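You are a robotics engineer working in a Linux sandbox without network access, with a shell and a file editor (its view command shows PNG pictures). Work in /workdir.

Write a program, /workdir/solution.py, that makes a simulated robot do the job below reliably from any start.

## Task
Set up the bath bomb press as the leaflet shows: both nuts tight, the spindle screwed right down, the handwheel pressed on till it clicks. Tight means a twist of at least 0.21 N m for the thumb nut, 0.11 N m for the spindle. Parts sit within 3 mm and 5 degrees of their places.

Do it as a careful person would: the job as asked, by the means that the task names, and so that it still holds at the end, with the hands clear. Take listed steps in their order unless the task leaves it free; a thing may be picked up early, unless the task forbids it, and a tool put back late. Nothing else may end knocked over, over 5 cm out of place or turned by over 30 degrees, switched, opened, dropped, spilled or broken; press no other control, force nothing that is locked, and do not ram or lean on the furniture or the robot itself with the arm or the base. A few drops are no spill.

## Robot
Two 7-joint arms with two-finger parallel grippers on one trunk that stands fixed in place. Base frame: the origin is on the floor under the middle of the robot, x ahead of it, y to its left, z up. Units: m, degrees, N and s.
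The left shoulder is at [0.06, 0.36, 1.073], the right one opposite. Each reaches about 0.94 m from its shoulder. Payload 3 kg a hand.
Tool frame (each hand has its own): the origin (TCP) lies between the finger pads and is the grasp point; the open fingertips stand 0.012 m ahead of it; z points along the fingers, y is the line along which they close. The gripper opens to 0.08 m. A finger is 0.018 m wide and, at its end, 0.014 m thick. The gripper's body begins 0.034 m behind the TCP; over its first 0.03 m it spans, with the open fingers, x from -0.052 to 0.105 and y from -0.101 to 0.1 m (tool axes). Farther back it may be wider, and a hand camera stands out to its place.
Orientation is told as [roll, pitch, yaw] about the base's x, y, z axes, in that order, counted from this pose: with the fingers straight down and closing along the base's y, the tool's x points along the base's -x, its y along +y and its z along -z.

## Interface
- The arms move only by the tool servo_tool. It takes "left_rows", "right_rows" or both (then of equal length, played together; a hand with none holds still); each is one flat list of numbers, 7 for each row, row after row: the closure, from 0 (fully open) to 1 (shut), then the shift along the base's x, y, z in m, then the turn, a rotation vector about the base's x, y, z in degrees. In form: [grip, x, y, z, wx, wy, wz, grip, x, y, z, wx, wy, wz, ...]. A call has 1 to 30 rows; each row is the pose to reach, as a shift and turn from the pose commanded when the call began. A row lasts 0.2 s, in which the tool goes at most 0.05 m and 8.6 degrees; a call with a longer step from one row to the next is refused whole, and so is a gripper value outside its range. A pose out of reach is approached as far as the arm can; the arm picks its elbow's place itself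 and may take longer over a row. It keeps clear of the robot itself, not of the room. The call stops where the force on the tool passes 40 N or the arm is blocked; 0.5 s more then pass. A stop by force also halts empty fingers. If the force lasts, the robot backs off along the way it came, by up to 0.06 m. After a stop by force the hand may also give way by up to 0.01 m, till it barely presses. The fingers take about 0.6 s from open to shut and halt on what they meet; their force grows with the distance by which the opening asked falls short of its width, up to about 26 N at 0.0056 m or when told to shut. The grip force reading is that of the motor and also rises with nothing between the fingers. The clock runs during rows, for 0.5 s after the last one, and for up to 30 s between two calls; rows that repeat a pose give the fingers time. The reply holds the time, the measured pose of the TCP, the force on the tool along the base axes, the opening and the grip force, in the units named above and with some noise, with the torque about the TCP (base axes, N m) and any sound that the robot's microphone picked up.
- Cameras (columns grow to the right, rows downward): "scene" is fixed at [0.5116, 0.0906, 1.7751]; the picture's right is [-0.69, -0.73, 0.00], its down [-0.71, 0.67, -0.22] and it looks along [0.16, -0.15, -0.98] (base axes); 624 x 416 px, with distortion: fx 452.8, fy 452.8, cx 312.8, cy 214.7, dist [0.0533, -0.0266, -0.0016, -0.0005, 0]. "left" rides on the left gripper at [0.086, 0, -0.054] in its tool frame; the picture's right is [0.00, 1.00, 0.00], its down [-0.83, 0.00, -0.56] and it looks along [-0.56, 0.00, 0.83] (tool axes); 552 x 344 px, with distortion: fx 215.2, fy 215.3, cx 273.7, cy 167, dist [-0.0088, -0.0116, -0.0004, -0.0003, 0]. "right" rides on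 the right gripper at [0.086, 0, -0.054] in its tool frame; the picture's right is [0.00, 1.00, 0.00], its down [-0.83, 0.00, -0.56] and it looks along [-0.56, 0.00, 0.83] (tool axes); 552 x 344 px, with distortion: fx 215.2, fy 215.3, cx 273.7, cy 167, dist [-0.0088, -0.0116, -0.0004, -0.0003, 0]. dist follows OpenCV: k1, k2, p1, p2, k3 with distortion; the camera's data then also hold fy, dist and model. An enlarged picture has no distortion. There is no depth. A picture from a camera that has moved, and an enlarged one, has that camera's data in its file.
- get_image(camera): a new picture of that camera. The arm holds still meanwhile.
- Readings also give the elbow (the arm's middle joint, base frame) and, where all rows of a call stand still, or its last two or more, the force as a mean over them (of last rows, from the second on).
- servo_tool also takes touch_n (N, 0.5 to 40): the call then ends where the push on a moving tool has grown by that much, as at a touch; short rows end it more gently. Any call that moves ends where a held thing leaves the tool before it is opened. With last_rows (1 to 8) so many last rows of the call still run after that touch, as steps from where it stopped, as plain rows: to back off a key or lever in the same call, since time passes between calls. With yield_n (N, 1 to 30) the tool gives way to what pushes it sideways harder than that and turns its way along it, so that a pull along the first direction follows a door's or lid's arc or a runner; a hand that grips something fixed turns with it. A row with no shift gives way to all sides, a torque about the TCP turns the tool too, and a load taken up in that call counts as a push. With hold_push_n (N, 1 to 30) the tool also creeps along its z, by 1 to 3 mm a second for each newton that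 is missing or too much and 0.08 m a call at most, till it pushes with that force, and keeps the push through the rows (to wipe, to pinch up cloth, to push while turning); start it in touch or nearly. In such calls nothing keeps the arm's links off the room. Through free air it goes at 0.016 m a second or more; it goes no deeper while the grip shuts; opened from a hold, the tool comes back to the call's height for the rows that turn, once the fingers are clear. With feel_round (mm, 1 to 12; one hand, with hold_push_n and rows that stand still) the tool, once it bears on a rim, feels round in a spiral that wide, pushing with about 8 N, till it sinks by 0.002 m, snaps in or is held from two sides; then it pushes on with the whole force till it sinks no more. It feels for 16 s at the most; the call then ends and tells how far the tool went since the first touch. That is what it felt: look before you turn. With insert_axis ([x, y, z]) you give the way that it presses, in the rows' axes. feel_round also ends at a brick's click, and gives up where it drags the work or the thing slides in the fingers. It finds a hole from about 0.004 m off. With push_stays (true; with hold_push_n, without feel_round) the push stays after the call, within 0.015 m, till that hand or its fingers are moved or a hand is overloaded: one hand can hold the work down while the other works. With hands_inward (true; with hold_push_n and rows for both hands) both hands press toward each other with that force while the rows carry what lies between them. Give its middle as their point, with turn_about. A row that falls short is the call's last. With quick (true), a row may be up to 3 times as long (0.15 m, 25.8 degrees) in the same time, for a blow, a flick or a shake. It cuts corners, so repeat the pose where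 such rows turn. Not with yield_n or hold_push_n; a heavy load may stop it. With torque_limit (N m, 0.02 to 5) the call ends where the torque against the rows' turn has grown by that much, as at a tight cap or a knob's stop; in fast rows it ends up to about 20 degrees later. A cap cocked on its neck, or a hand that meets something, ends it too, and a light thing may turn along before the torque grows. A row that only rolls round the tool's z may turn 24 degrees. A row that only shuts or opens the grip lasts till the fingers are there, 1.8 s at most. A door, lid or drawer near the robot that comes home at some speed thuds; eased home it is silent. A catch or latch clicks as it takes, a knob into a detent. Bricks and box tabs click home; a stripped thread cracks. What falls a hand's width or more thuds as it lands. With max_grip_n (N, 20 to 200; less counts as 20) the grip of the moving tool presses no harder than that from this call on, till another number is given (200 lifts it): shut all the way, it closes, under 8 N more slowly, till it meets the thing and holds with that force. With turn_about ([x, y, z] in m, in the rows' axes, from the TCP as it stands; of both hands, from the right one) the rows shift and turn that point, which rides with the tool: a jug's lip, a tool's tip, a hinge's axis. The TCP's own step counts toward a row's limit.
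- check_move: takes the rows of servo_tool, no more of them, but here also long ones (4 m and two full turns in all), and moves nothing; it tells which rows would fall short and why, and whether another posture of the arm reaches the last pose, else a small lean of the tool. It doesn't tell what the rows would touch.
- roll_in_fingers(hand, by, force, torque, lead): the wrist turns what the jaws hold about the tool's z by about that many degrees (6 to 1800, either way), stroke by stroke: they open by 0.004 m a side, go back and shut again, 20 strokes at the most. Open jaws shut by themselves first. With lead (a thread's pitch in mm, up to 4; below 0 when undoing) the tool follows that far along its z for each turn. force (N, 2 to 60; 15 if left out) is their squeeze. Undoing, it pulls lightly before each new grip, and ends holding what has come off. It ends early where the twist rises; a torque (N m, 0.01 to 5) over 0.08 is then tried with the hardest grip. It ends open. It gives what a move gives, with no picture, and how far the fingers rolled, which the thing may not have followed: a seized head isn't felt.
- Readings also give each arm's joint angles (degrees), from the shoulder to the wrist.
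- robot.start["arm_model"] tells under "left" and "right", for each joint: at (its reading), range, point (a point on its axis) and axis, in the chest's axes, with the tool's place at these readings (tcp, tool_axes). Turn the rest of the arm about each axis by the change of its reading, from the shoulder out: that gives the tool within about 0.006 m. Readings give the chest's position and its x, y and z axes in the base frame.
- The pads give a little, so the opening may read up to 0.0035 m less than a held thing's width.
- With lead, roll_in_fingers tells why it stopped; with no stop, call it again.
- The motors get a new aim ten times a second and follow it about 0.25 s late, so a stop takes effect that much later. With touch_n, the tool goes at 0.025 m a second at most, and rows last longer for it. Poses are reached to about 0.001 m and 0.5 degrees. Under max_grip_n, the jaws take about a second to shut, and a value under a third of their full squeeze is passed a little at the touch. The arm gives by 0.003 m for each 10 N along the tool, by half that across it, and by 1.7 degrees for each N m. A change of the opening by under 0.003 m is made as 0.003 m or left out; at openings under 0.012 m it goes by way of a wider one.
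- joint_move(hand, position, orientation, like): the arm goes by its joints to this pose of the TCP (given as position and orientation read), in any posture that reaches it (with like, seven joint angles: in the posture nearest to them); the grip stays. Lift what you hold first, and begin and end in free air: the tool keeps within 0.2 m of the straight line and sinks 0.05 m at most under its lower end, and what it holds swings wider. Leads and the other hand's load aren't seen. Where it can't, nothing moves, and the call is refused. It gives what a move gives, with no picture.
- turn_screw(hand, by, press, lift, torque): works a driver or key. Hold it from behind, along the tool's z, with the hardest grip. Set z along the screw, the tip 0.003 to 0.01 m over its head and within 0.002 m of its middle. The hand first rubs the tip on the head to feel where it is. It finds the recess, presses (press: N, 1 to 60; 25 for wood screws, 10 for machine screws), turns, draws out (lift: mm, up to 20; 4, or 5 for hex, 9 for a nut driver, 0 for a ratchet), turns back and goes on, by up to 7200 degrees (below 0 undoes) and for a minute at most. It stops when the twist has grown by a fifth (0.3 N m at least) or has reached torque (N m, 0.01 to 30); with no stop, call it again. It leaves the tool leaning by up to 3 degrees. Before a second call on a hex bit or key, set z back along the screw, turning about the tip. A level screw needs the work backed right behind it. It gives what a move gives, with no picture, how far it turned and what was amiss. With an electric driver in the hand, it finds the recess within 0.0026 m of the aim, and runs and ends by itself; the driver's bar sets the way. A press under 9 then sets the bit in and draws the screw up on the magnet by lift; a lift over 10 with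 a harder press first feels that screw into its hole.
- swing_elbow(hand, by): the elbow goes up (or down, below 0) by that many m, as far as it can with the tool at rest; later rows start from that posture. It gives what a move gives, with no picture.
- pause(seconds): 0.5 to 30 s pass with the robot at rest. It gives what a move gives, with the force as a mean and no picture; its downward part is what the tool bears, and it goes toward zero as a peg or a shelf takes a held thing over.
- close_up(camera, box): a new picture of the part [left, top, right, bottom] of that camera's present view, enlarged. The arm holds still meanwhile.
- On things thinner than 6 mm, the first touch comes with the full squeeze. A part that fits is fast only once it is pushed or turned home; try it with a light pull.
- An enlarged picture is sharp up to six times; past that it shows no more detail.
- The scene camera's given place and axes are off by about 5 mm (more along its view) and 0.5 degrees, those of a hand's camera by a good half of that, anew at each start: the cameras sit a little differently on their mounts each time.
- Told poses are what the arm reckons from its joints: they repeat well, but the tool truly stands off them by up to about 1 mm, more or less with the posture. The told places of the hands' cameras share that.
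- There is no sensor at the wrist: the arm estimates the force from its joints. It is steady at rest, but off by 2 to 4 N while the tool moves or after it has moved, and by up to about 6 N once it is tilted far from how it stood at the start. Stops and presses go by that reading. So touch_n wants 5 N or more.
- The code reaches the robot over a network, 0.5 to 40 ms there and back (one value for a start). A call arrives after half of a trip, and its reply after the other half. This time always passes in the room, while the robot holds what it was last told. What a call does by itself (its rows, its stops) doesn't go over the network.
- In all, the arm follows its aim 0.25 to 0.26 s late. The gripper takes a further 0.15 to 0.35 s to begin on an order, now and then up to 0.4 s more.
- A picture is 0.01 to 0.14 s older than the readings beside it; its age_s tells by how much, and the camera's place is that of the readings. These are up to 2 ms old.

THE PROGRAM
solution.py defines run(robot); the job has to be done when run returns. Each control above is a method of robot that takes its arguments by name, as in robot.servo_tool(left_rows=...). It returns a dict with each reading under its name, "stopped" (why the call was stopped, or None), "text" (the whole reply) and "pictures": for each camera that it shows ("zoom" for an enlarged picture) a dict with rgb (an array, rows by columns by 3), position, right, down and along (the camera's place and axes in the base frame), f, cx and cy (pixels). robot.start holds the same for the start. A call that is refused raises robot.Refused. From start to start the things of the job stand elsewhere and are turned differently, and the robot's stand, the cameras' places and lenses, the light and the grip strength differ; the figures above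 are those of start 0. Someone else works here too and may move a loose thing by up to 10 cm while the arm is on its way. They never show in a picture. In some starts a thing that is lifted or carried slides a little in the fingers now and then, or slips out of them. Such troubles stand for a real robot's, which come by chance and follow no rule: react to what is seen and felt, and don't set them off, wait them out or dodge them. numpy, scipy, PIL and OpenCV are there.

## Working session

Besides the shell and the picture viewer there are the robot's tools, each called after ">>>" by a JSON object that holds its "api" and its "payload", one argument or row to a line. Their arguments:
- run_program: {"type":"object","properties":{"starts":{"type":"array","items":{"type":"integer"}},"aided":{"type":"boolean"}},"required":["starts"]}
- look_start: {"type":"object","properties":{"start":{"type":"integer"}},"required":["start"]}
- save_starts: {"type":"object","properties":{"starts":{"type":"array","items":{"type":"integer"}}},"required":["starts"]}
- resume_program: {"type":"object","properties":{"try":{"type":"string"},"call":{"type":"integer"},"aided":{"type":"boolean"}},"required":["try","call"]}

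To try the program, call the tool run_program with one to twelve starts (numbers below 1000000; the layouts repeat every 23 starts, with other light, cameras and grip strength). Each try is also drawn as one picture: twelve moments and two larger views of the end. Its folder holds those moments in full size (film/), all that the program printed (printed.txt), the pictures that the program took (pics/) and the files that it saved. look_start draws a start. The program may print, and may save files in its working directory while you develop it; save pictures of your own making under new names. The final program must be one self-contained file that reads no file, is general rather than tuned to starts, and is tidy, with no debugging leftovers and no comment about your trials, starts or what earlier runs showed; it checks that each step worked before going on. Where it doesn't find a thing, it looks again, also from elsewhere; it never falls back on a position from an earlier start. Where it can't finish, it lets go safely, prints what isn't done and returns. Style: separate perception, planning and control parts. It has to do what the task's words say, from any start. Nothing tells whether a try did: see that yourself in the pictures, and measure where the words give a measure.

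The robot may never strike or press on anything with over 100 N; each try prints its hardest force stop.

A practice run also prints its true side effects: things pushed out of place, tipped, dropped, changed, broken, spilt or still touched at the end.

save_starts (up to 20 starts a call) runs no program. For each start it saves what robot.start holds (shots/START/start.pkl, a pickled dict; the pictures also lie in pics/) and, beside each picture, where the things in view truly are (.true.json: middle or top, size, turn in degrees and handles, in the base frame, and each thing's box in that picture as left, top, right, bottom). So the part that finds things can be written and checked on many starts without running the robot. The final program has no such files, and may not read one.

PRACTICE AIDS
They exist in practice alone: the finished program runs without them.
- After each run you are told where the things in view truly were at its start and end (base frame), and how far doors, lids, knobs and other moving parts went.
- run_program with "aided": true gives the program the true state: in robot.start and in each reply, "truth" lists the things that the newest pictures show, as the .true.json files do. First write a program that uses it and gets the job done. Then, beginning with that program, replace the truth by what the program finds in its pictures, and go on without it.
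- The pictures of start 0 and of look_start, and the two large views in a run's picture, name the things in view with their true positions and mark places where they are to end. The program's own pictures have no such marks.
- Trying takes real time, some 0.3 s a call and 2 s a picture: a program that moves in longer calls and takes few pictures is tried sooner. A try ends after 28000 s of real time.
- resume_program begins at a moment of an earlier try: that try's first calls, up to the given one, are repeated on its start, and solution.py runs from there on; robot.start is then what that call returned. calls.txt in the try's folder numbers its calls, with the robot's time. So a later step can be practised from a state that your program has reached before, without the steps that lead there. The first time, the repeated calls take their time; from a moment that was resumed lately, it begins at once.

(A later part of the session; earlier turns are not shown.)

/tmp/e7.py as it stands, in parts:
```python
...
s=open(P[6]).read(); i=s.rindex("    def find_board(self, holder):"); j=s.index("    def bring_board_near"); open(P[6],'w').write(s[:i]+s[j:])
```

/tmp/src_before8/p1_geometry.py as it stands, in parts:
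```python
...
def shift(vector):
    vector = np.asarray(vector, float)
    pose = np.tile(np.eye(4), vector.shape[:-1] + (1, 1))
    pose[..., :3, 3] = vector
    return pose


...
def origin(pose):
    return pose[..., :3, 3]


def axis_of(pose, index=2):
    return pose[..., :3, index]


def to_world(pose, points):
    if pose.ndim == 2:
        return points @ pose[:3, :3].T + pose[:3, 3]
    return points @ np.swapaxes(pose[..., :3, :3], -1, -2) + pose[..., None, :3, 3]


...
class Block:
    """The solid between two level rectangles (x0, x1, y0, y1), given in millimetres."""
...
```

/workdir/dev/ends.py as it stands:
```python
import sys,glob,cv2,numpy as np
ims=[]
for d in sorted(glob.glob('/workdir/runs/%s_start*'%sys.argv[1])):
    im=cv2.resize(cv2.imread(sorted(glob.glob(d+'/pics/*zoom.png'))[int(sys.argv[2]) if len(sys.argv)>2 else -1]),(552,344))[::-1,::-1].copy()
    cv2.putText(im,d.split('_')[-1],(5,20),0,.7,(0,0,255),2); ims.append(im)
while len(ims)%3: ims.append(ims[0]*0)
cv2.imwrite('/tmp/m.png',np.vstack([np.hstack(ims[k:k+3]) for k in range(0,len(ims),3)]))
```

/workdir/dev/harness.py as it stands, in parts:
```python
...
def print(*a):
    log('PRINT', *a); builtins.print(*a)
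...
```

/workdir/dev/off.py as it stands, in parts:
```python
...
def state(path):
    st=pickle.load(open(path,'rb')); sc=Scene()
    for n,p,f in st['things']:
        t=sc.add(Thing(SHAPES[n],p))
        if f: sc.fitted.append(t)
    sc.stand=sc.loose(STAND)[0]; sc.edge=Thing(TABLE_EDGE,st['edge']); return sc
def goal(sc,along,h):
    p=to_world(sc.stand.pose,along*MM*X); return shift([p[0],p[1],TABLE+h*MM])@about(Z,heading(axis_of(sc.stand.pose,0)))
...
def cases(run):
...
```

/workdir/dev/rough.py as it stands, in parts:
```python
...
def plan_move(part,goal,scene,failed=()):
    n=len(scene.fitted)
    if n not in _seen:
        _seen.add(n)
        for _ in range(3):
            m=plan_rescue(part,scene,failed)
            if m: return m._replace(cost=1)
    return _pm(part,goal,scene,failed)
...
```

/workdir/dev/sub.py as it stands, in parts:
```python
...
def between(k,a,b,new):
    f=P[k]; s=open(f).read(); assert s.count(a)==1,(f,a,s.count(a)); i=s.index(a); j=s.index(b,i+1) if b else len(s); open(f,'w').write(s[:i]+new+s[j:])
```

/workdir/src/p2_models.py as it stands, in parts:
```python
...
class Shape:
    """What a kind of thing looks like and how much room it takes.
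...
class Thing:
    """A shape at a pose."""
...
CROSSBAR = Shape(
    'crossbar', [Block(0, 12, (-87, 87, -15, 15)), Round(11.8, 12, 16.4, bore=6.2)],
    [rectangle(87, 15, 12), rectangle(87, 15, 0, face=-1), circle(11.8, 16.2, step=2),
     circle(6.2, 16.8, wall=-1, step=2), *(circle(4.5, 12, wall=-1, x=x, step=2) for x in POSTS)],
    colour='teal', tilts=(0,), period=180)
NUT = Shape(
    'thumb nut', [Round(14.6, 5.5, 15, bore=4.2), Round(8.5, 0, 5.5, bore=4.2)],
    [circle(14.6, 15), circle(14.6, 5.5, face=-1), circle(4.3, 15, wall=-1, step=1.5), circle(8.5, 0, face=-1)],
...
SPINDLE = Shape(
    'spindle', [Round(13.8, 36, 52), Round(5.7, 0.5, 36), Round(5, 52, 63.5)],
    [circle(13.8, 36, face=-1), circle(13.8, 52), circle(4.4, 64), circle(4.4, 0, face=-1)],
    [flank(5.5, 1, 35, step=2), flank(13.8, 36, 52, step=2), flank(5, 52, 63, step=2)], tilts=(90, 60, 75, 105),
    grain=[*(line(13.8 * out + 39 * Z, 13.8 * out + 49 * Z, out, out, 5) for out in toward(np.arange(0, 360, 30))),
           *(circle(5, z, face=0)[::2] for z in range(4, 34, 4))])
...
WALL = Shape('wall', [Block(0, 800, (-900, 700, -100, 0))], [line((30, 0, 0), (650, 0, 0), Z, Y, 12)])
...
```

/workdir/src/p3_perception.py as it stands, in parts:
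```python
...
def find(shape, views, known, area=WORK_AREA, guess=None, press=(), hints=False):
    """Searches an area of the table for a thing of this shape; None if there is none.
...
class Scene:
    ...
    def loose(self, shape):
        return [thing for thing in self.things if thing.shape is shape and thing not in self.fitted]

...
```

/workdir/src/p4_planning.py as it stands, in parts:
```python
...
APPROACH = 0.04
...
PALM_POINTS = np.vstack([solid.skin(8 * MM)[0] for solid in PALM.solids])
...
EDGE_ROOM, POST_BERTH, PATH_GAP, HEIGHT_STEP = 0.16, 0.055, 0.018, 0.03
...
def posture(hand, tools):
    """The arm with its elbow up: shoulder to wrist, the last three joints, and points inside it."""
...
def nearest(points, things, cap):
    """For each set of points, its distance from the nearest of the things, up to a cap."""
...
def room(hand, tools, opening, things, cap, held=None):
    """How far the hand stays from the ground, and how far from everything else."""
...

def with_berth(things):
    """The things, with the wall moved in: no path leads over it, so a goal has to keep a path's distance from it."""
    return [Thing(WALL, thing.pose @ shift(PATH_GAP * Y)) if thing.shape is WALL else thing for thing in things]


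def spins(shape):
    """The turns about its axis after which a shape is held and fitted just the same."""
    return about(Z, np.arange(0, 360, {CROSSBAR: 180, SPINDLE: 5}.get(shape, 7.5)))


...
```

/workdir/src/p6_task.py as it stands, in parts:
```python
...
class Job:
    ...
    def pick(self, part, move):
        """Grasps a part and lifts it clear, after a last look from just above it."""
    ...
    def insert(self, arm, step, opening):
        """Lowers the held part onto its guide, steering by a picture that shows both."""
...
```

```bash
cd /workdir && for s in 62 75 78; do echo == $s; grep -E "RESCUE|take p|find  |PRINT|DONE" runs/063_start$s/log.txt | sed -n '/DONE 0/,$p' | grep -A2 "RESCUE (" | grep -v "^--" | sed 's/np.float64//g; s/^.*#[0-9]* *//; s/\(\.[0-9][0-9][0-9]\)[0-9]*/\1/g' | paste - - - | cut -c1-230; done; grep -B9 -A3 "Trouble" runs/063_start78/log.txt | cut -c1-210
```

```text
== 62
RESCUE ('left', (1.706), (0.062), array([  8.908,   1.570, -19.958]))	take p [0.655 0.273 0.771] lean 11.3 open 0.052 bottom 10.3	find  cup [0.708 0.285 0.765] t0 ERR [ 0.5 -0.3 -0.1] t0 e0.82 c0.70 n346 o27
RESCUE ('left', (3.797), (0.075), array([17.816, -3.141, 19.834]))	take p [0.708 0.521 0.787] lean 19.8 open 0.058 bottom 0.2	find  sleeve [0.702 0.427 0.778] t0 ERR [ 0.9 -0.1 -0.5] t0 e0.80 c1.00 n397 o34
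RESCUE ('left', (1.716), (0.033), array([-8.908,  1.570, 19.958]))	take p [0.812 0.305 0.810] lean 8.8 open 0.021 bottom 10.9	find  plunger [0.681  0.284 0.786] t0 ERR [ 1.   0.4 -0.1] t0 e0.77 c0.98 n340 o41
RESCUE ('left', (8.937), (0.051), array([ -8.908,  -1.570, -19.958]))	take p [ 0.757 -0.145  0.779] lean 31.0 open 0.029 bottom 20.5	find  crossbar [0.702 0.421 0.757] t1 ERR [ 0.8 -0.4 -0.2] t0 e0.88 c0.66 n409 o48
RESCUE ('right', (2.370), (0.040), array([  8.908,   1.570, -19.958]))	take p [ 0.613 -0.167  0.762] lean 12.6 open 0.027 bottom -0.8	find  thumb nut [ 0.707 -0.173   0.757 ] t2 ERR [-0.5 -0.  -0. ] t0 e0.80 c0.76 n162 o55
RESCUE ('right', (1.976), (0.040), array([-8.908,  1.570, 19.958]))	take p [ 0.667  -0.086  0.769] lean 12.3 open 0.027 bottom 9.6	find  thumb nut [ 0.709 -0.173  0.757 ] t0 ERR [ 0.3  0.6 -0. ] t0 e0.82 c0.98 n162 o62
RESCUE ('right', (5.300), (0.027), array([ -8.908,  -1.570, -19.958]))	take p [ 0.800 -0.107  0.772] lean 7.4 open 0.010 bottom 23.7	find  spindle [ 0.691 -0.134  0.762] t76 ERR [-0.2  0.3  0.2] t77 e0.72 c1.00 n245 o71
RESCUE ('right', (3.075), (0.059), array([  8.908,   1.570, -19.958]))	take p [ 0.865 -0.212  0.778] lean 17.9 open 0.053 bottom 13.9	find  handwheel [ 0.711 -0.179   0.764] t1 ERR [ 0.6 -1.   1.2] t0 e0.78 c0.92 n126 o80
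== 75
RESCUE ('left', (1.591), (0.062), array([  8.908,   1.570, -19.958]))	PRINT Trouble: the cup has been moved.	find  cup [0.582 0.172 0.755] t1 ERR [ 0.6 -0.4 -0.6] t0 e0.87 c0.76 n274 o28
RESCUE ('left', (1.703), (0.07), array([-8.908,  1.570, 19.958]))	take p [0.725 0.376 0.798 ] lean 11.1 open 0.058 bottom 10.0	find  sleeve [0.696 0.211 0.778] t0 ERR [ 0.5 -0.6 -0.6] t0 e0.83 c1.00 n398 o35
RESCUE ('left', (3.788), (0.038), array([17.816, -3.141, 19.834]))	take p [0.816 0.174 0.811] lean 19.4 open 0.021 bottom 10.5	find  plunger [0.811 0.220 0.786] t0 ERR [-0.1  0.3 -0.5] t0 e0.75 c0.99 n341 o42
RESCUE ('right', (9.305), (0.056), array([17.816, -3.141, 19.834]))	take p [ 0.756 -0.311  0.781] lean 28.0 open 0.029 bottom 20.0	find  crossbar [0.696 0.211 0.758 ] t1 ERR [ 0.2  0.1 -0. ] t0 e0.89 c0.68 n416 o49
RESCUE ('right', (2.098), (0.040), array([ 8.908, -1.570, 19.958]))	take p [ 0.668 -0.218  0.77  ] lean 11.7 open 0.027 bottom 9.9	find  thumb nut [ 0.694 -0.302  0.757] t0 ERR [-0.7  0.5  0.3] t0 e0.83 c1.00 n162 o56
RESCUE ('right', (4.174), (0.035), array([  0.,   0., -20.]))	take p [ 0.737 -0.282  0.771] lean 21.7 open 0.029 bottom 10.1	find  thumb nut [0.694 0.210 0.756] t1 ERR [ 0.3 -0.2 -0.4] t0 e0.86 c0.88 n162 o65
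RESCUE ('right', (6.180), (0.032), array([-17.816,   3.141,  19.834]))	take p [ 0.866 -0.278   0.772] lean 10.7 open 0.010 bottom 23.9	find  spindle [ 0.827 -0.297  0.763] t90 ERR [-0.9  0.2 -0.3] t90 e0.65 c1.00 n238 o74
RESCUE ('right', (1.207), (0.059), array([ 0.,  0., 20.]))	take p [ 0.850 -0.397  0.770] lean 8.9 open 0.053 bottom 10.6	find  handwheel [ 0.822 -0.359  0.764] t2 ERR [-1.2  0.6  1.1] t0 e0.79 c0.98 n128 o85
== 78
RESCUE ('left', (1.000), (0.057), array([ 0.,  0., 20.]))	take p [0.643 0.240 0.772] lean 0.4 open 0.050 bottom 10.1	find  cup [0.688 0.203 0.765] t0 ERR [ 1.1  1.1 -0.4] t0 e0.79 c0.81 n346 o25
RESCUE ('left', (1.718), (0.07), array([ 8.908, -1.570, 19.958]))	take p [0.689 0.426 0.788] lean 8.8 open 0.058 bottom -0.1	find  sleeve [0.711 0.346 0.778] t0 ERR [ 0.1  1.3 -0.9] t0 e0.76 c1.00 n397 o32
RESCUE ('left', (3.457), (0.038), array([-18.,   0.,  -0.]))	take p [0.876 0.150 0.807 ] lean 21.4 open 0.021 bottom 7.4	find  plunger [0.829 0.214 0.786] t0 ERR [ 0.9  1.1 -0.1] t0 e0.67 c0.97 n340 o39
RESCUE ('right', (5.409), (0.046), array([ 0.,  0., 20.]))	take p [ 0.760 -0.275  0.777] lean 30.1 open 0.029 bottom 19.2	find  crossbar [0.690 0.214 0.758] t1 ERR [0.1 0.4 0.3] t0 e0.84 c0.67 n416 o46
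RESCUE ('right', (2.720), (0.035), array([ -0.,  -0., -20.]))	take p [ 0.713 -0.192   0.769] lean 22.5 open 0.027 bottom 8.6	find  thumb nut [ 0.704 -0.269  0.756] t1 ERR [ 0.6 -1.3 -0.1] t0 e0.86 c1.00 n171 o53
RESCUE ('left', (5.345), (0.040), array([-17.816,   3.141,  19.834]))	take p [0.686 0.208  0.766] lean 40.4 open 0.027 bottom 8.7	find  thumb nut [0.712 0.344 0.756] t1 ERR [ 0.8  1.4 -0.3] t0 e0.80 c0.93 n162 o62
RESCUE ('right', (2.803), (0.07), array([ 0.,  0., 20.]))	PRINT Trouble: the fingers missed the spindle.	find  spindle [ 0.821 -0.237   0.761] t76 ERR [ 0.9 -1.  -0.2] t77 e0.71 c1.00 n232 o72
RESCUE ('right', (1.119), (0.059), array([ -0.,   0., -20.]))	take p [ 0.836 -0.340  0.772 ] lean 9.0 open 0.053 bottom 10.6	find  handwheel [ 0.711 -0.275  0.763] t2 ERR [ 1.2 -1.6  0.5] t0 e0.80 c0.97 n126 o83
  681/ 596 #369     creep touched True p [ 0.7502 -0.0635  0.9224] lean 14.4 open 0.0274 bottom 163.0 short [ -0.4   0.1 -11.5]
  685/ 605 #370      . servo_tool {'hold_push_n': 10, 'insert_axis': [0, 0, -1], 'feel_round': 3} the left tool went since the first touch: [-0.0001, 0.0001, 0.0] | stopped in row 15 (left hand): it sank and be
  685/ 605 #370     push p [ 0.7496 -0.0634  0.9138] lean 15.1 open 0.0274 bottom 154.4
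  695/ 612 #378    refit True thumb nut [ 0.752  -0.0641  0.9013] t0 ERR [ 1.   0.9 -0.7] t0 e0.86 c0.71 n170 o68
  695/ 612 #378   sits True [ 1.4556 -0.6647  0.4768]
  709/ 620 #384 DONE 6
  720/ 628 #392    find  spindle [ 0.8156 -0.2326  0.7638] t90 ERR [ 0.6 -0.6 -0.2] t90 e0.75 c1.00 n244 o69
  720/ 641 #392   RESCUE ('right', np.float64(2.803389099582999), np.float64(0.07), array([ 0.,  0., 20.]))
  740/ 651 #397    refine in pick spindle [ 0.8154 -0.2327  0.7635] t90 ERR [ 0.4 -0.7 -0.5] t90 by [-0.2 -0.1 -0.3] e0.76 c1.00 n119 o70 [array([-0.11, -0.05, -0.08,  0.01, -0.01, -0.  ]), array([-0.22, -0.4 ,
  745/ 655 #399 PRINT Trouble: the fingers missed the spindle.
  762/ 672 #411    refit True stand [ 0.7197 -0.0009  0.8219] t0 ERR [ 0.7  0.1 -0.1] t0 e0.73 c0.75 n384 o71
  762/ 672 #411   find_stand fitted 6
  775/ 681 #418    find  spindle [ 0.8219 -0.237   0.7618] t76 ERR [ 0.9 -1.  -0.2] t77 e0.71 c1.00 n232 o72
  775/ 682 #418   plan spindle right cost 3.3 lean 46 w28/38 final True
  790/ 691 #423      . servo_tool {'touch_n': 9} stopped in row 13 (right hand): force changed by as much as was asked; cp now lies on the row's line, as far along as the tool got
  790/ 691 #423     creep touched True p [ 0.7852 -0.2098  0.8487] lean 45.7 open 0.0378 short [ -0.6   1.3 -50. ]
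  790/ 691 #423 PRINT Trouble: the right hand met something on its way down.
  803/ 705 #432    refit True stand [ 0.7198 -0.0008  0.8219] t0 ERR [ 0.8  0.2 -0.1] t0 e0.73 c0.76 n383 o73
  803/ 705 #432   find_stand fitted 6
  814/ 712 #438    find  spindle [ 0.8221 -0.2368  0.7618] t77 ERR [ 1.1 -0.8 -0.2] t77 e0.81 c1.00 n242 o74
```

```bash
cd /workdir && sed -n '/#438/,/DONE 7/p' runs/063_start78/log.txt | cut -c1-160 | head -8; cat > /tmp/a.py <<'E'
import sys; sys.path.insert(0,'dev')
from off import *
C=cases('063_start78')
c=[c for c in C if c['o']==72][0]
r=find(c['S'],c['V'](),c['K'],*c['args'])
sc=state('runs/063_start78/state_6.pkl'); p=sc.loose(SPINDLE)[0]; p.pose=r.pose
g=goal(sc,0,130); m=plan_move(p,g,sc); print(m.cost,origin(m.pick@shift(-APPROACH*Z)),axis_of(m.pick))
for dz in (0.09,0.07,0.05,0.03,0):
    t=shift(dz*Z)@m.pick@shift(-APPROACH*Z); a=posture('right',t)
    print(dz,room('right',t[None],m.opening,sc.things,0.05),np.round(a[:4],2),[round(float(nearest(s[None],sc.things,0.2)),3) for s in a.spine], nearest(to_world(t,PALM_POINTS),sc.things,.1))
E
python3 /tmp/a.py; ls runs/063_start78/film
```

```text
  814/ 712 #438    find  spindle [ 0.8221 -0.2368  0.7618] t77 ERR [ 1.1 -0.8 -0.2] t77 e0.81 c1.00 n242 o74
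  814/ 714 #438   plan spindle right cost 3.6 lean 25 w28/38 final True
  827/ 721 #443   JM [7.399999999999999, 44.565731801678105, 0, 85.8, 4.4, 36.1, 53.5] [27.2, 48.4, -16.4, 85.5, -17.2, 37.3, 65.7]
  828/ 722 #445    refine in pick spindle [ 0.822  -0.2372  0.7623] t77 ERR [ 1.  -1.2  0.3] t77 by [-0.  -0.3  0.5] e0.80 c1.00 n88 o75 [array([-0.07,  0.13, -
  833/ 725 #447     take p [ 0.8094 -0.2275  0.7726] lean 24.6 open 0.0270 bottom 15.1
  845/ 737 #452    gauge spindle [0.7204 0.0002 0.9394] t2 ERR [ 1.4 -0.8 -0.6] t0 e0.67 c1.00 n63 slid [ 0.2 -0.1  0.9] [-0.1  2.4 -0.1] o76
  845/ 737 #452    refine in measure_grip crossbar [ 0.7199 -0.0005  0.8826] t1 ERR [ 0.9  0.5 -0.4] t0 by [-0.3 -0.2 -0. ] e0.60 c0.66 n26 o77 
  852/ 744 #456    refine in steadied stand [ 0.7195 -0.001   0.8219] t0 ERR [ 0.5  0.  -0.1] t0 by [-0. -0.  0.] e0.29 c1.00 n122 o78 [array([-1.11,  0.26,  1.
3.253647735055342 [ 0.7846 -0.2085  0.7987] [ 0.5725 -0.4375 -0.6935]
0.09 (array([0.05]), array([0.0217])) [  0.6   61.18  37.53 -69.56] [0.145, 0.193, 0.2, 0.166, 0.2, 0.2, 0.2] 0.024668594502999023
0.07 (array([0.05]), array([0.0049])) [  0.6   63.27  37.06 -67.47] [0.125, 0.193, 0.2, 0.149, 0.2, 0.2, 0.2] 0.007854415476023016
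0.05 (array([0.05]), array([0.0016])) [  0.6   65.29  36.67 -65.45] [0.105, 0.192, 0.2, 0.147, 0.2, 0.2, 0.2] 0.004602095519488106
0.03 (array([0.05]), array([-0.0034])) [  0.61  67.21  36.33 -63.53] [0.086, 0.192, 0.2, 0.145, 0.2, 0.2, 0.2] -0.00044882082395047057
0 (array([0.0343]), array([0.0091])) [  0.61  69.9   35.94 -60.84] [0.086, 0.17, 0.2, 0.142, 0.2, 0.2, 0.2] 0.012068310538565833
00_0s.png
01_38s.png
02_74s.png
03_117s.png
04_169s.png
05_240s.png
06_335s.png
07_463s.png
08_644s.png
09_757s.png
10_890s.png
11_1019s.png
```

```bash
cd /workdir && cat > /tmp/e.py <<'E'
import sys; sys.path.insert(0,'dev'); from sub import *
between(4,"def with_berth(things):","def spins(shape):",'''def with_berth(things):
    """The things, and the room that no path comes down into: along the wall and under the crossbar."""
    return [*things, *(Thing(WALL, thing.pose @ shift(PATH_GAP * Y)) for thing in things if thing.shape is WALL),
            *(Thing(UNDER_CROSSBAR, thing.pose) for thing in things if thing.shape is CROSSBAR)]


''')
sub(2,"NUT = Shape(\n","UNDER_CROSSBAR = Shape('room under the crossbar', [Block(-135, 0, (-87, 87, -15, 15))])\nNUT = Shape(\n")
E
python3 /tmp/e.py; (timeout 570 python3 dev/mc3.py 2000 2300 > /tmp/s1.txt 2>&1 &  timeout 570 python3 dev/mc3.py 3000 3300 > /tmp/s2.txt 2>&1; wait); cat /tmp/s1.txt /tmp/s2.txt | grep -E "rescue|FAIL|Error" | cut -c1-220; cat /tmp/s1.txt /tmp/s2.txt | grep -c ^ok; ./build
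```

```text
ok   2003 thumb nut L18 [ 0.75  -0.057  0.76 ] y-129 t0 d0.75 none | drag | none | rescue ('right', np.float64(5.4), np.float64(0.0402), array([ 9., -0., -0.])) | r0.0 w29 l0F 76s
FAIL 2020 thumb nut L0 [ 0.642 -0.119  0.768] y137 t102 d0.63 none | rescue None 40s
FAIL 3046 crossbar L7 [ 0.781 -0.08   0.748] y10 t0 d0.77 none | drag | none | rescue None 7s
98
```

>>> {"api": "run_program", "payload": {
  "starts": [83,84,85,86,87,88,89,90,91,92,93,94]
}}

```text
start 83: the program ran to its end; ended at 1404 s after 539 calls; force stops 0; side effects: none; picture: runs/064_start83/film.png
truly, at the start (base frame, m): press stand middle [0.699, 0.002, 0.822], turned -123.0 degrees; pink mold cup middle [0.616, 0.27, 0.762], turned -100.0 degrees; mold sleeve middle [0.755, 0.394, 0.779], turned -49.0 degrees; purple plunger middle [0.812, 0.2, 0.787], turned -103.0 degrees; crossbar middle [0.758, -0.275, 0.768], turned -90.0 degrees; thumb nut middle [0.677, -0.197, 0.757], turned -64.0 degrees; thumb nut middle [0.702, -0.294, 0.757], turned 139.0 degrees; spindle middle [0.873, -0.237, 0.764], turned 94.0 degrees; black handwheel middle [0.866, -0.357, 0.763], turned 26.0 degrees; parts board middle [0.762, 0.296, 0.745], turned -99.0 degrees; parts board middle [0.758, -0.275, 0.765], turned -90.0 degrees
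truly, at the end (base frame, m): press stand middle [0.678, -0.015, 0.822], turned -122.0 degrees; pink mold cup middle [0.678, -0.016, 0.77], turned -151.0 degrees; mold sleeve middle [0.678, -0.016, 0.789], turned -117.0 degrees; purple plunger middle [0.679, -0.016, 0.823], turned -150.0 degrees; crossbar middle [0.678, -0.015, 0.883], turned -121.0 degrees; thumb nut middle [0.715, 0.046, 0.894], turned -104.0 degrees; thumb nut middle [0.64, -0.077, 0.894], turned 158.0 degrees; spindle middle [0.678, -0.015, 0.892], turned -92.0 degrees; black handwheel middle [0.678, -0.015, 0.926], turned 72.0 degrees
Trouble: the cup has been moved.
The press is set up.

start 84: the program ran to its end; ended at 1371 s after 518 calls; force stops 0; side effects: none; picture: runs/064_start84/film.png
truly, at the start (base frame, m): press stand middle [0.718, 0.043, 0.822], turned -166.0 degrees; pink mold cup middle [0.611, 0.253, 0.762], turned -42.0 degrees; mold sleeve middle [0.696, 0.374, 0.779], turned -15.0 degrees; purple plunger middle [0.797, 0.216, 0.787], turned 178.0 degrees; crossbar middle [0.758, -0.275, 0.768], turned -90.0 degrees; thumb nut middle [0.696, -0.195, 0.757], turned 42.0 degrees; thumb nut middle [0.652, -0.286, 0.757], turned 144.0 degrees; spindle middle [0.855, -0.27, 0.764], turned -117.0 degrees; black handwheel middle [0.838, -0.33, 0.763], turned -90.0 degrees; parts board middle [0.741, 0.317, 0.745], turned -86.0 degrees; parts board middle [0.758, -0.275, 0.765], turned -90.0 degrees
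truly, at the end (base frame, m): press stand middle [0.674, -0.027, 0.822], turned -166.0 degrees; pink mold cup middle [0.674, -0.027, 0.77], turned -12.0 degrees; mold sleeve middle [0.674, -0.026, 0.789], turned -24.0 degrees; purple plunger middle [0.674, -0.026, 0.823], turned 172.0 degrees; crossbar middle [0.674, -0.027, 0.883], turned -166.0 degrees; thumb nut middle [0.744, -0.01, 0.894], turned 60.0 degrees; thumb nut middle [0.605, -0.045, 0.894], turned 151.0 degrees; spindle middle [0.674, -0.027, 0.892], turned -131.0 degrees; black handwheel middle [0.674, -0.027, 0.926], turned -60.0 degrees
The press is set up.

start 85: the program ran to its end; ended at 1340 s after 532 calls; force stops 0; side effects: none; picture: runs/064_start85/film.png
truly, at the start (base frame, m): press stand middle [0.716, 0.106, 0.822], turned -56.0 degrees; pink mold cup middle [0.655, 0.274, 0.766], turned -161.0 degrees; mold sleeve middle [0.708, 0.521, 0.769], turned -161.0 degrees; purple plunger middle [0.812, 0.306, 0.787], turned -90.0 degrees; crossbar middle [0.758, -0.175, 0.768], turned -90.0 degrees; thumb nut middle [0.666, -0.087, 0.757], turned -7.0 degrees; thumb nut middle [0.613, -0.169, 0.747], turned -54.0 degrees; spindle middle [0.811, -0.132, 0.764], turned 120.0 degrees; black handwheel middle [0.838, -0.23, 0.763], turned -90.0 degrees; parts board middle [0.758, -0.175, 0.765], turned -90.0 degrees; parts board middle [0.747, 0.356, 0.745], turned -90.0 degrees
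truly, at the end (base frame, m): press stand middle [0.688, 0.077, 0.822], turned -57.0 degrees; pink mold cup middle [0.688, 0.076, 0.77], turned -155.0 degrees; mold sleeve middle [0.689, 0.076, 0.789], turned -174.0 degrees; purple plunger middle [0.689, 0.076, 0.823], turned -88.0 degrees; crossbar middle [0.689, 0.077, 0.883], turned -57.0 degrees; thumb nut middle [0.727, 0.016, 0.894], turned 18.0 degrees; thumb nut middle [0.649, 0.137, 0.894], turned -82.0 degrees; spindle middle [0.689, 0.077, 0.892], turned 35.0 degrees; black handwheel middle [0.689, 0.077, 0.926], turned -50.0 degrees; door middle [0.05, -0.572, 0.999], turned to 0.0 degrees (shut 0.0, open 100.0)
truly, parts that move: door turns from 0 (shut) to 100 (open) degrees: 0 at the start, 0 to 0 on the way, 0 at the end
The press is set up.

start 86: the program ran to its end; ended at 1458 s after 584 calls; force stops 2, the hardest at 40 N; side effects: none; picture: runs/064_start86/film.png
truly, at the start (base frame, m): press stand middle [0.697, 0.094, 0.822], turned -170.0 degrees; pink mold cup middle [0.639, 0.244, 0.766], turned -28.0 degrees; mold sleeve middle [0.731, 0.344, 0.779], turned -177.0 degrees; purple plunger middle [0.786, 0.254, 0.787], turned 23.0 degrees; crossbar middle [0.758, -0.225, 0.768], turned -90.0 degrees; thumb nut middle [0.653, -0.155, 0.757], turned -134.0 degrees; thumb nut middle [0.683, -0.265, 0.757], turned -90.0 degrees; spindle middle [0.815, -0.208, 0.764], turned -173.0 degrees; black handwheel middle [0.868, -0.36, 0.758], turned -102.0 degrees; parts board middle [0.731, 0.352, 0.745], turned -87.0 degrees; parts board middle [0.758, -0.225, 0.765], turned -90.0 degrees; bath bomb press leaflet middle [1.041, 0.038, 0.873], turned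 -75.0 degrees
truly, at the end (base frame, m): press stand middle [0.669, -0.014, 0.822], turned -168.0 degrees; pink mold cup middle [0.67, -0.014, 0.77], turned 14.0 degrees; mold sleeve middle [0.67, -0.014, 0.789], turned 173.0 degrees; purple plunger middle [0.669, -0.014, 0.823], turned 16.0 degrees; crossbar middle [0.669, -0.014, 0.883], turned -169.0 degrees; thumb nut middle [0.599, -0.028, 0.894], turned -174.0 degrees; thumb nut middle [0.74, 0.001, 0.894], turned -73.0 degrees; spindle middle [0.669, -0.014, 0.892], turned -59.0 degrees; black handwheel middle [0.669, -0.014, 0.926], turned -147.0 degrees
Trouble: the cup slipped out of the fingers.
Trouble: the handwheel slipped out of the fingers.
The press is set up.

start 87: the program ran to its end; ended at 1764 s after 722 calls; force stops 0; side effects: none; picture: runs/064_start87/film.png
truly, at the start (base frame, m): press stand middle [0.708, 0.008, 0.822], turned 21.0 degrees; pink mold cup middle [0.632, 0.211, 0.764], turned 39.0 degrees; mold sleeve middle [0.796, 0.31, 0.779], turned 98.0 degrees; purple plunger middle [0.822, 0.141, 0.782], turned -80.0 degrees; crossbar middle [0.758, -0.275, 0.768], turned -90.0 degrees; thumb nut middle [0.672, -0.246, 0.757], turned 5.0 degrees; thumb nut middle [0.624, -0.318, 0.754], turned 93.0 degrees; spindle middle [0.903, -0.288, 0.753], turned -86.0 degrees; black handwheel middle [0.838, -0.33, 0.763], turned -90.0 degrees; parts board middle [0.762, 0.277, 0.745], turned -91.0 degrees; parts board middle [0.758, -0.275, 0.765], turned -90.0 degrees
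truly, at the end (base frame, m): press stand middle [0.681, -0.039, 0.822], turned 22.0 degrees; pink mold cup middle [0.681, -0.04, 0.77], turned 87.0 degrees; mold sleeve middle [0.681, -0.039, 0.789], turned 97.0 degrees; purple plunger middle [0.681, -0.039, 0.823], turned -45.0 degrees; crossbar middle [0.681, -0.04, 0.883], turned -158.0 degrees; thumb nut middle [0.614, -0.066, 0.894], turned 18.0 degrees; thumb nut middle [0.748, -0.012, 0.894], turned -58.0 degrees; spindle middle [0.681, -0.04, 0.892], turned -147.0 degrees; black handwheel middle [0.681, -0.04, 0.926], turned -61.0 degrees
Trouble: the plunger slipped out of the fingers.
Trouble: the crossbar slipped out of the fingers.
Trouble: the crossbar slipped out of the fingers.
The press is set up.

start 88: the program ran to its end; ended at 1472 s after 592 calls; force stops 0; side effects: none; picture: runs/064_start88/film.png
truly, at the start (base frame, m): press stand middle [0.736, 0.105, 0.822], turned -33.0 degrees; pink mold cup middle [0.678, 0.317, 0.766], turned 96.0 degrees; mold sleeve middle [0.728, 0.412, 0.779], turned 29.0 degrees; purple plunger middle [0.883, 0.248, 0.782], turned -113.0 degrees; crossbar middle [0.758, -0.175, 0.768], turned -90.0 degrees; thumb nut middle [0.617, -0.12, 0.747], turned -150.0 degrees; thumb nut middle [0.613, -0.225, 0.747], turned -49.0 degrees; spindle middle [0.846, -0.16, 0.764], turned 142.0 degrees; black handwheel middle [0.838, -0.23, 0.763], turned -90.0 degrees; parts board middle [0.758, -0.175, 0.765], turned -90.0 degrees; parts board middle [0.773, 0.375, 0.745], turned -90.0 degrees
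truly, at the end (base frame, m): press stand middle [0.675, 0.056, 0.822], turned -35.0 degrees; pink mold cup middle [0.676, 0.056, 0.77], turned 11.0 degrees; mold sleeve middle [0.676, 0.056, 0.789], turned -29.0 degrees; purple plunger middle [0.677, 0.055, 0.823], turned 80.0 degrees; crossbar middle [0.676, 0.055, 0.883], turned 144.0 degrees; thumb nut middle [0.734, 0.014, 0.894], turned 150.0 degrees; thumb nut middle [0.616, 0.097, 0.894], turned -17.0 degrees; spindle middle [0.676, 0.055, 0.892], turned 21.0 degrees; black handwheel middle [0.676, 0.055, 0.926], turned -58.0 degrees; door middle [0.05, -0.572, 0.999], turned to 0.0 degrees (shut 0.0, open 100.0)
truly, parts that move: door turns from 0 (shut) to 100 (open) degrees: 0 at the start, 0 to 0 on the way, 0 at the end
The press is set up.

start 89: the program ran to its end; ended at 1602 s after 717 calls; force stops 0; side effects: none; picture: runs/064_start89/film.png
truly, at the start (base frame, m): press stand middle [0.771, 0.132, 0.822], turned 165.0 degrees; pink mold cup middle [0.596, 0.352, 0.756], turned 42.0 degrees; mold sleeve middle [0.766, 0.394, 0.779], turned 164.0 degrees; purple plunger middle [0.872, 0.258, 0.782], turned -177.0 degrees; crossbar middle [0.755, -0.161, 0.768], turned -94.0 degrees; thumb nut middle [0.625, -0.121, 0.749], turned -27.0 degrees; thumb nut middle [0.702, -0.197, 0.757], turned -31.0 degrees; spindle middle [0.883, -0.131, 0.755], turned 6.0 degrees; black handwheel middle [0.816, -0.301, 0.758], turned -15.0 degrees; parts board middle [0.755, -0.161, 0.765], turned -94.0 degrees; parts board middle [0.747, 0.37, 0.745], turned -90.0 degrees; teal washcloth middle [0.955, -0.38, 0.763], its own corners [[0.95, -0.389, 0.743], [1.063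, -0.402, 0.745], [1.004, -0.433, 0.776], [0.826, -0.407, 0.743]], 26% lying open
truly, at the end (base frame, m): press stand middle [0.676, 0.052, 0.822], turned 163.0 degrees; pink mold cup middle [0.677, 0.052, 0.77], turned 21.0 degrees; mold sleeve middle [0.677, 0.052, 0.789], turned 129.0 degrees; purple plunger middle [0.677, 0.051, 0.823], turned 106.0 degrees; crossbar middle [0.676, 0.052, 0.883], turned 163.0 degrees; thumb nut middle [0.608, 0.074, 0.894], turned -17.0 degrees; thumb nut middle [0.745, 0.031, 0.894], turned 2.0 degrees; spindle middle [0.676, 0.052, 0.892], turned -143.0 degrees; black handwheel middle [0.676, 0.052, 0.926], turned 19.0 degrees; door middle [0.05, -0.572, 0.999], turned to 0.0 degrees (shut 0.0, open 100.0)
truly, parts that move: door turns from 0 (shut) to 100 (open) degrees: 0 at the start, 0 to 0 on the way, 0 at the end
Trouble: the thumb nut has been moved.
The press is set up.

start 90: the program ran to its end; ended at 1572 s after 585 calls; force stops 0; side effects: none; picture: runs/064_start90/film.png
truly, at the start (base frame, m): press stand middle [0.788, 0.061, 0.822], turned -5.0 degrees; pink mold cup middle [0.6, 0.195, 0.756], turned -22.0 degrees; mold sleeve middle [0.815, 0.357, 0.779], turned -87.0 degrees; purple plunger middle [0.843, 0.176, 0.787], turned 46.0 degrees; crossbar middle [0.755, -0.289, 0.768], turned -90.0 degrees; thumb nut middle [0.628, -0.253, 0.753], turned 146.0 degrees; thumb nut middle [0.702, -0.308, 0.757], turned -22.0 degrees; spindle middle [0.905, -0.274, 0.753], turned 76.0 degrees; black handwheel middle [0.848, -0.39, 0.763], turned -15.0 degrees; parts board middle [0.755, 0.283, 0.745], turned -95.0 degrees; parts board middle [0.755, -0.289, 0.765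], turned -90.0 degrees
truly, at the end (base frame, m): press stand middle [0.671, -0.003, 0.822], turned -10.0 degrees; pink mold cup middle [0.671, -0.003, 0.77], turned -35.0 degrees; mold sleeve middle [0.671, -0.004, 0.789], turned -112.0 degrees; purple plunger middle [0.671, -0.004, 0.823], turned 20.0 degrees; crossbar middle [0.671, -0.003, 0.883], turned 170.0 degrees; thumb nut middle [0.742, -0.016, 0.894], turned -86.0 degrees; thumb nut middle [0.6, 0.009, 0.894], turned 35.0 degrees; spindle middle [0.671, -0.003, 0.892], turned 127.0 degrees; black handwheel middle [0.671, -0.003, 0.926], turned 19.0 degrees
The press is set up.

start 91: the program ran to its end; ended at 1739 s after 647 calls; force stops 0; side effects: none; picture: runs/064_start91/film.png
truly, at the start (base frame, m): press stand middle [0.745, 0.086, 0.822], turned 56.0 degrees; pink mold cup middle [0.641, 0.361, 0.763], turned 16.0 degrees; mold sleeve middle [0.721, 0.452, 0.779], turned 156.0 degrees; purple plunger middle [0.879, 0.267, 0.782], turned 140.0 degrees; crossbar middle [0.758, -0.175, 0.768], turned -90.0 degrees; thumb nut middle [0.602, -0.165, 0.747], turned -177.0 degrees; thumb nut middle [0.683, -0.215, 0.757], turned -90.0 degrees; spindle middle [0.86, -0.101, 0.764], turned -79.0 degrees; black handwheel middle [0.838, -0.23, 0.763], turned -90.0 degrees; parts board middle [0.783, 0.404, 0.745], turned -100.0 degrees; parts board middle [0.758, -0.175, 0.765], turned -90.0 degrees
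truly, at the end (base frame, m): press stand middle [0.661, 0.073, 0.822], turned 53.0 degrees; pink mold cup middle [0.661, 0.073, 0.77], turned -61.0 degrees; mold sleeve middle [0.662, 0.073, 0.789], turned 76.0 degrees; purple plunger middle [0.663, 0.073, 0.823], turned 5.0 degrees; crossbar middle [0.661, 0.073, 0.883], turned -128.0 degrees; thumb nut middle [0.704, 0.131, 0.894], turned -160.0 degrees; thumb nut middle [0.618, 0.016, 0.894], turned -147.0 degrees; spindle middle [0.661, 0.073, 0.892], turned 179.0 degrees; black handwheel middle [0.661, 0.073, 0.926], turned -44.0 degrees; door middle [0.05, -0.572, 0.999], turned to 0.0 degrees (shut 0.0, open 100.0)
truly, parts that move: door turns from 0 (shut) to 100 (open) degrees: 0 at the start, 0 to 0 on the way, 0 at the end
Trouble: the press is not where it was.
The press is set up.

start 92: the program ran to its end; ended at 1396 s after 497 calls; force stops 0; side effects: none; picture: runs/064_start92/film.png
truly, at the start (base frame, m): press stand middle [0.711, -0.065, 0.822], turned -177.0 degrees; pink mold cup middle [0.589, 0.139, 0.756], turned -39.0 degrees; mold sleeve middle [0.761, 0.291, 0.779], turned -10.0 degrees; purple plunger middle [0.795, 0.118, 0.787], turned 138.0 degrees; crossbar middle [0.758, -0.325, 0.768], turned -90.0 degrees; thumb nut middle [0.675, -0.245, 0.757], turned 42.0 degrees; thumb nut middle [0.705, -0.322, 0.757], turned -19.0 degrees; spindle middle [0.869, -0.299, 0.764], turned 73.0 degrees; black handwheel middle [0.826, -0.43, 0.763], turned -16.0 degrees; parts board middle [0.758, -0.325, 0.765], turned -90.0 degrees; parts board middle [0.733, 0.211, 0.745], turned -85.0 degrees
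truly, at the end (base frame, m): press stand middle [0.697, -0.074, 0.822], turned -177.0 degrees; pink mold cup middle [0.696, -0.075, 0.77], turned -62.0 degrees; mold sleeve middle [0.695, -0.075, 0.789], turned -25.0 degrees; purple plunger middle [0.695, -0.075, 0.823], turned 137.0 degrees; crossbar middle [0.696, -0.075, 0.883], turned -177.0 degrees; thumb nut middle [0.769, -0.071, 0.894], turned 114.0 degrees; thumb nut middle [0.625, -0.077, 0.894], turned 9.0 degrees; spindle middle [0.696, -0.075, 0.892], turned -41.0 degrees; black handwheel middle [0.696, -0.075, 0.926], turned 18.0 degrees
Trouble: the thumb nut has been moved.
The press is set up.

start 93: the program ran to its end; ended at 1454 s after 644 calls; force stops 0; side effects: none; picture: runs/064_start93/film.png
truly, at the start (base frame, m): press stand middle [0.74, 0.152, 0.822], turned -2.0 degrees; pink mold cup middle [0.596, 0.292, 0.756], turned 67.0 degrees; mold sleeve middle [0.699, 0.504, 0.776], turned 82.0 degrees; purple plunger middle [0.854, 0.264, 0.787], turned -35.0 degrees; crossbar middle [0.758, -0.175, 0.768], turned -90.0 degrees; thumb nut middle [0.606, -0.154, 0.747], turned 4.0 degrees; thumb nut middle [0.611, -0.201, 0.747], turned 168.0 degrees; spindle middle [0.87, -0.092, 0.764], turned 14.0 degrees; black handwheel middle [0.838, -0.23, 0.763], turned -90.0 degrees; parts board middle [0.758, -0.175, 0.765], turned -90.0 degrees; parts board middle [0.758, 0.375, 0.745], turned -90.0 degrees
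truly, at the end (base frame, m): press stand middle [0.657, 0.006, 0.822], turned -2.0 degrees; pink mold cup middle [0.657, 0.006, 0.77], turned 127.0 degrees; mold sleeve middle [0.657, 0.005, 0.789], turned -47.0 degrees; purple plunger middle [0.657, 0.005, 0.823], turned -70.0 degrees; crossbar middle [0.657, 0.005, 0.883], turned 178.0 degrees; thumb nut middle [0.586, 0.008, 0.894], turned -18.0 degrees; thumb nut middle [0.729, 0.004, 0.894], turned -83.0 degrees; spindle middle [0.657, 0.005, 0.892], turned 128.0 degrees; black handwheel middle [0.657, 0.005, 0.926], turned -54.0 degrees; door middle [0.05, -0.572, 0.999], turned to 0.0 degrees (shut 0.0, open 100.0)
truly, parts that move: door turns from 0 (shut) to 100 (open) degrees: 0 at the start, 0 to 0 on the way, 0 at the end
Trouble: the thumb nut has been moved.
The press is set up.

start 94: the program ran to its end; ended at 1601 s after 544 calls; force stops 0; side effects: none; picture: runs/064_start94/film.png
truly, at the start (base frame, m): press stand middle [0.692, 0.008, 0.822], turned 58.0 degrees; pink mold cup middle [0.609, 0.188, 0.761], turned -110.0 degrees; mold sleeve middle [0.748, 0.439, 0.775], turned 63.0 degrees; purple plunger middle [0.809, 0.227, 0.787], turned -83.0 degrees; crossbar middle [0.747, -0.278, 0.768], turned -96.0 degrees; thumb nut middle [0.793, -0.271, 0.757], turned -12.0 degrees; thumb nut middle [0.675, -0.287, 0.757], turned 144.0 degrees; spindle middle [0.877, -0.26, 0.755], turned 87.0 degrees; black handwheel middle [0.814, -0.398, 0.763], turned -25.0 degrees; parts board middle [0.747, -0.278, 0.765], turned -96.0 degrees; parts board middle [0.74, 0.303, 0.745], turned -83.0 degrees
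truly, at the end (base frame, m): press stand middle [0.667, -0.005, 0.822], turned 56.0 degrees; pink mold cup middle [0.667, -0.005, 0.77], turned -105.0 degrees; mold sleeve middle [0.667, -0.005, 0.789], turned -98.0 degrees; purple plunger middle [0.667, -0.005, 0.823], turned -133.0 degrees; crossbar middle [0.668, -0.006, 0.883], turned -124.0 degrees; thumb nut middle [0.627, -0.065, 0.894], turned -52.0 degrees; thumb nut middle [0.707, 0.054, 0.894], turned -174.0 degrees; spindle middle [0.668, -0.006, 0.892], turned -46.0 degrees; black handwheel middle [0.668, -0.006, 0.926], turned 13.0 degrees
Trouble: the sleeve slipped out of the fingers.
The press is set up.
```

```bash
cd /workdir && ls && ls runs 2>/dev/null | tail -5; cat build; wc -l src/*.py; python3 dev/ends.py 064
```

```text
build
dev
last
mont.py
pics
runs
shots
show
solution.py
src
start0
tr
versions
064_start90
064_start91
064_start92
064_start93
064_start94
#!/usr/bin/env python
"""build [final | RESUME=path STOP=n EXTRA=file]"""
import sys,glob
src='\n\n'.join(open(f).read().rstrip('\n')+'\n' for f in sorted(glob.glob('/workdir/src/p*.py')))
if 'final' not in sys.argv:
    o=dict(a.split('=',1) for a in sys.argv[1:])
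    extra=open(o['EXTRA']).read() if 'EXTRA' in o else ''
    extra=extra.replace("exec(open('/workdir/dev/fast.py').read(), globals())",open('/workdir/dev/fast.py').read()).replace('SEED',o.get('SEED','0')).replace('PROB',o.get('PROB','0.45'))
    if 'STOP' in o: extra+='\ndel STEPS[%s:]'%o['STOP']
    src+='\nRESUME=%r\nVERBOSE=%s\nEXTRA=%r\nATTEMPTS=%s\n'%(o.get('RESUME'),o.get('V',1),extra,o.get('ATTEMPTS','ATTEMPTS'))+open('/workdir/dev/harness.py').read()
compile(src,'solution.py','exec');open('/workdir/solution.py','w').write(src)
   191 src/p1_geometry.py
   170 src/p2_models.py
   577 src/p3_perception.py
   547 src/p4_planning.py
   170 src/p5_control.py
   572 src/p6_task.py
  2227 total
```

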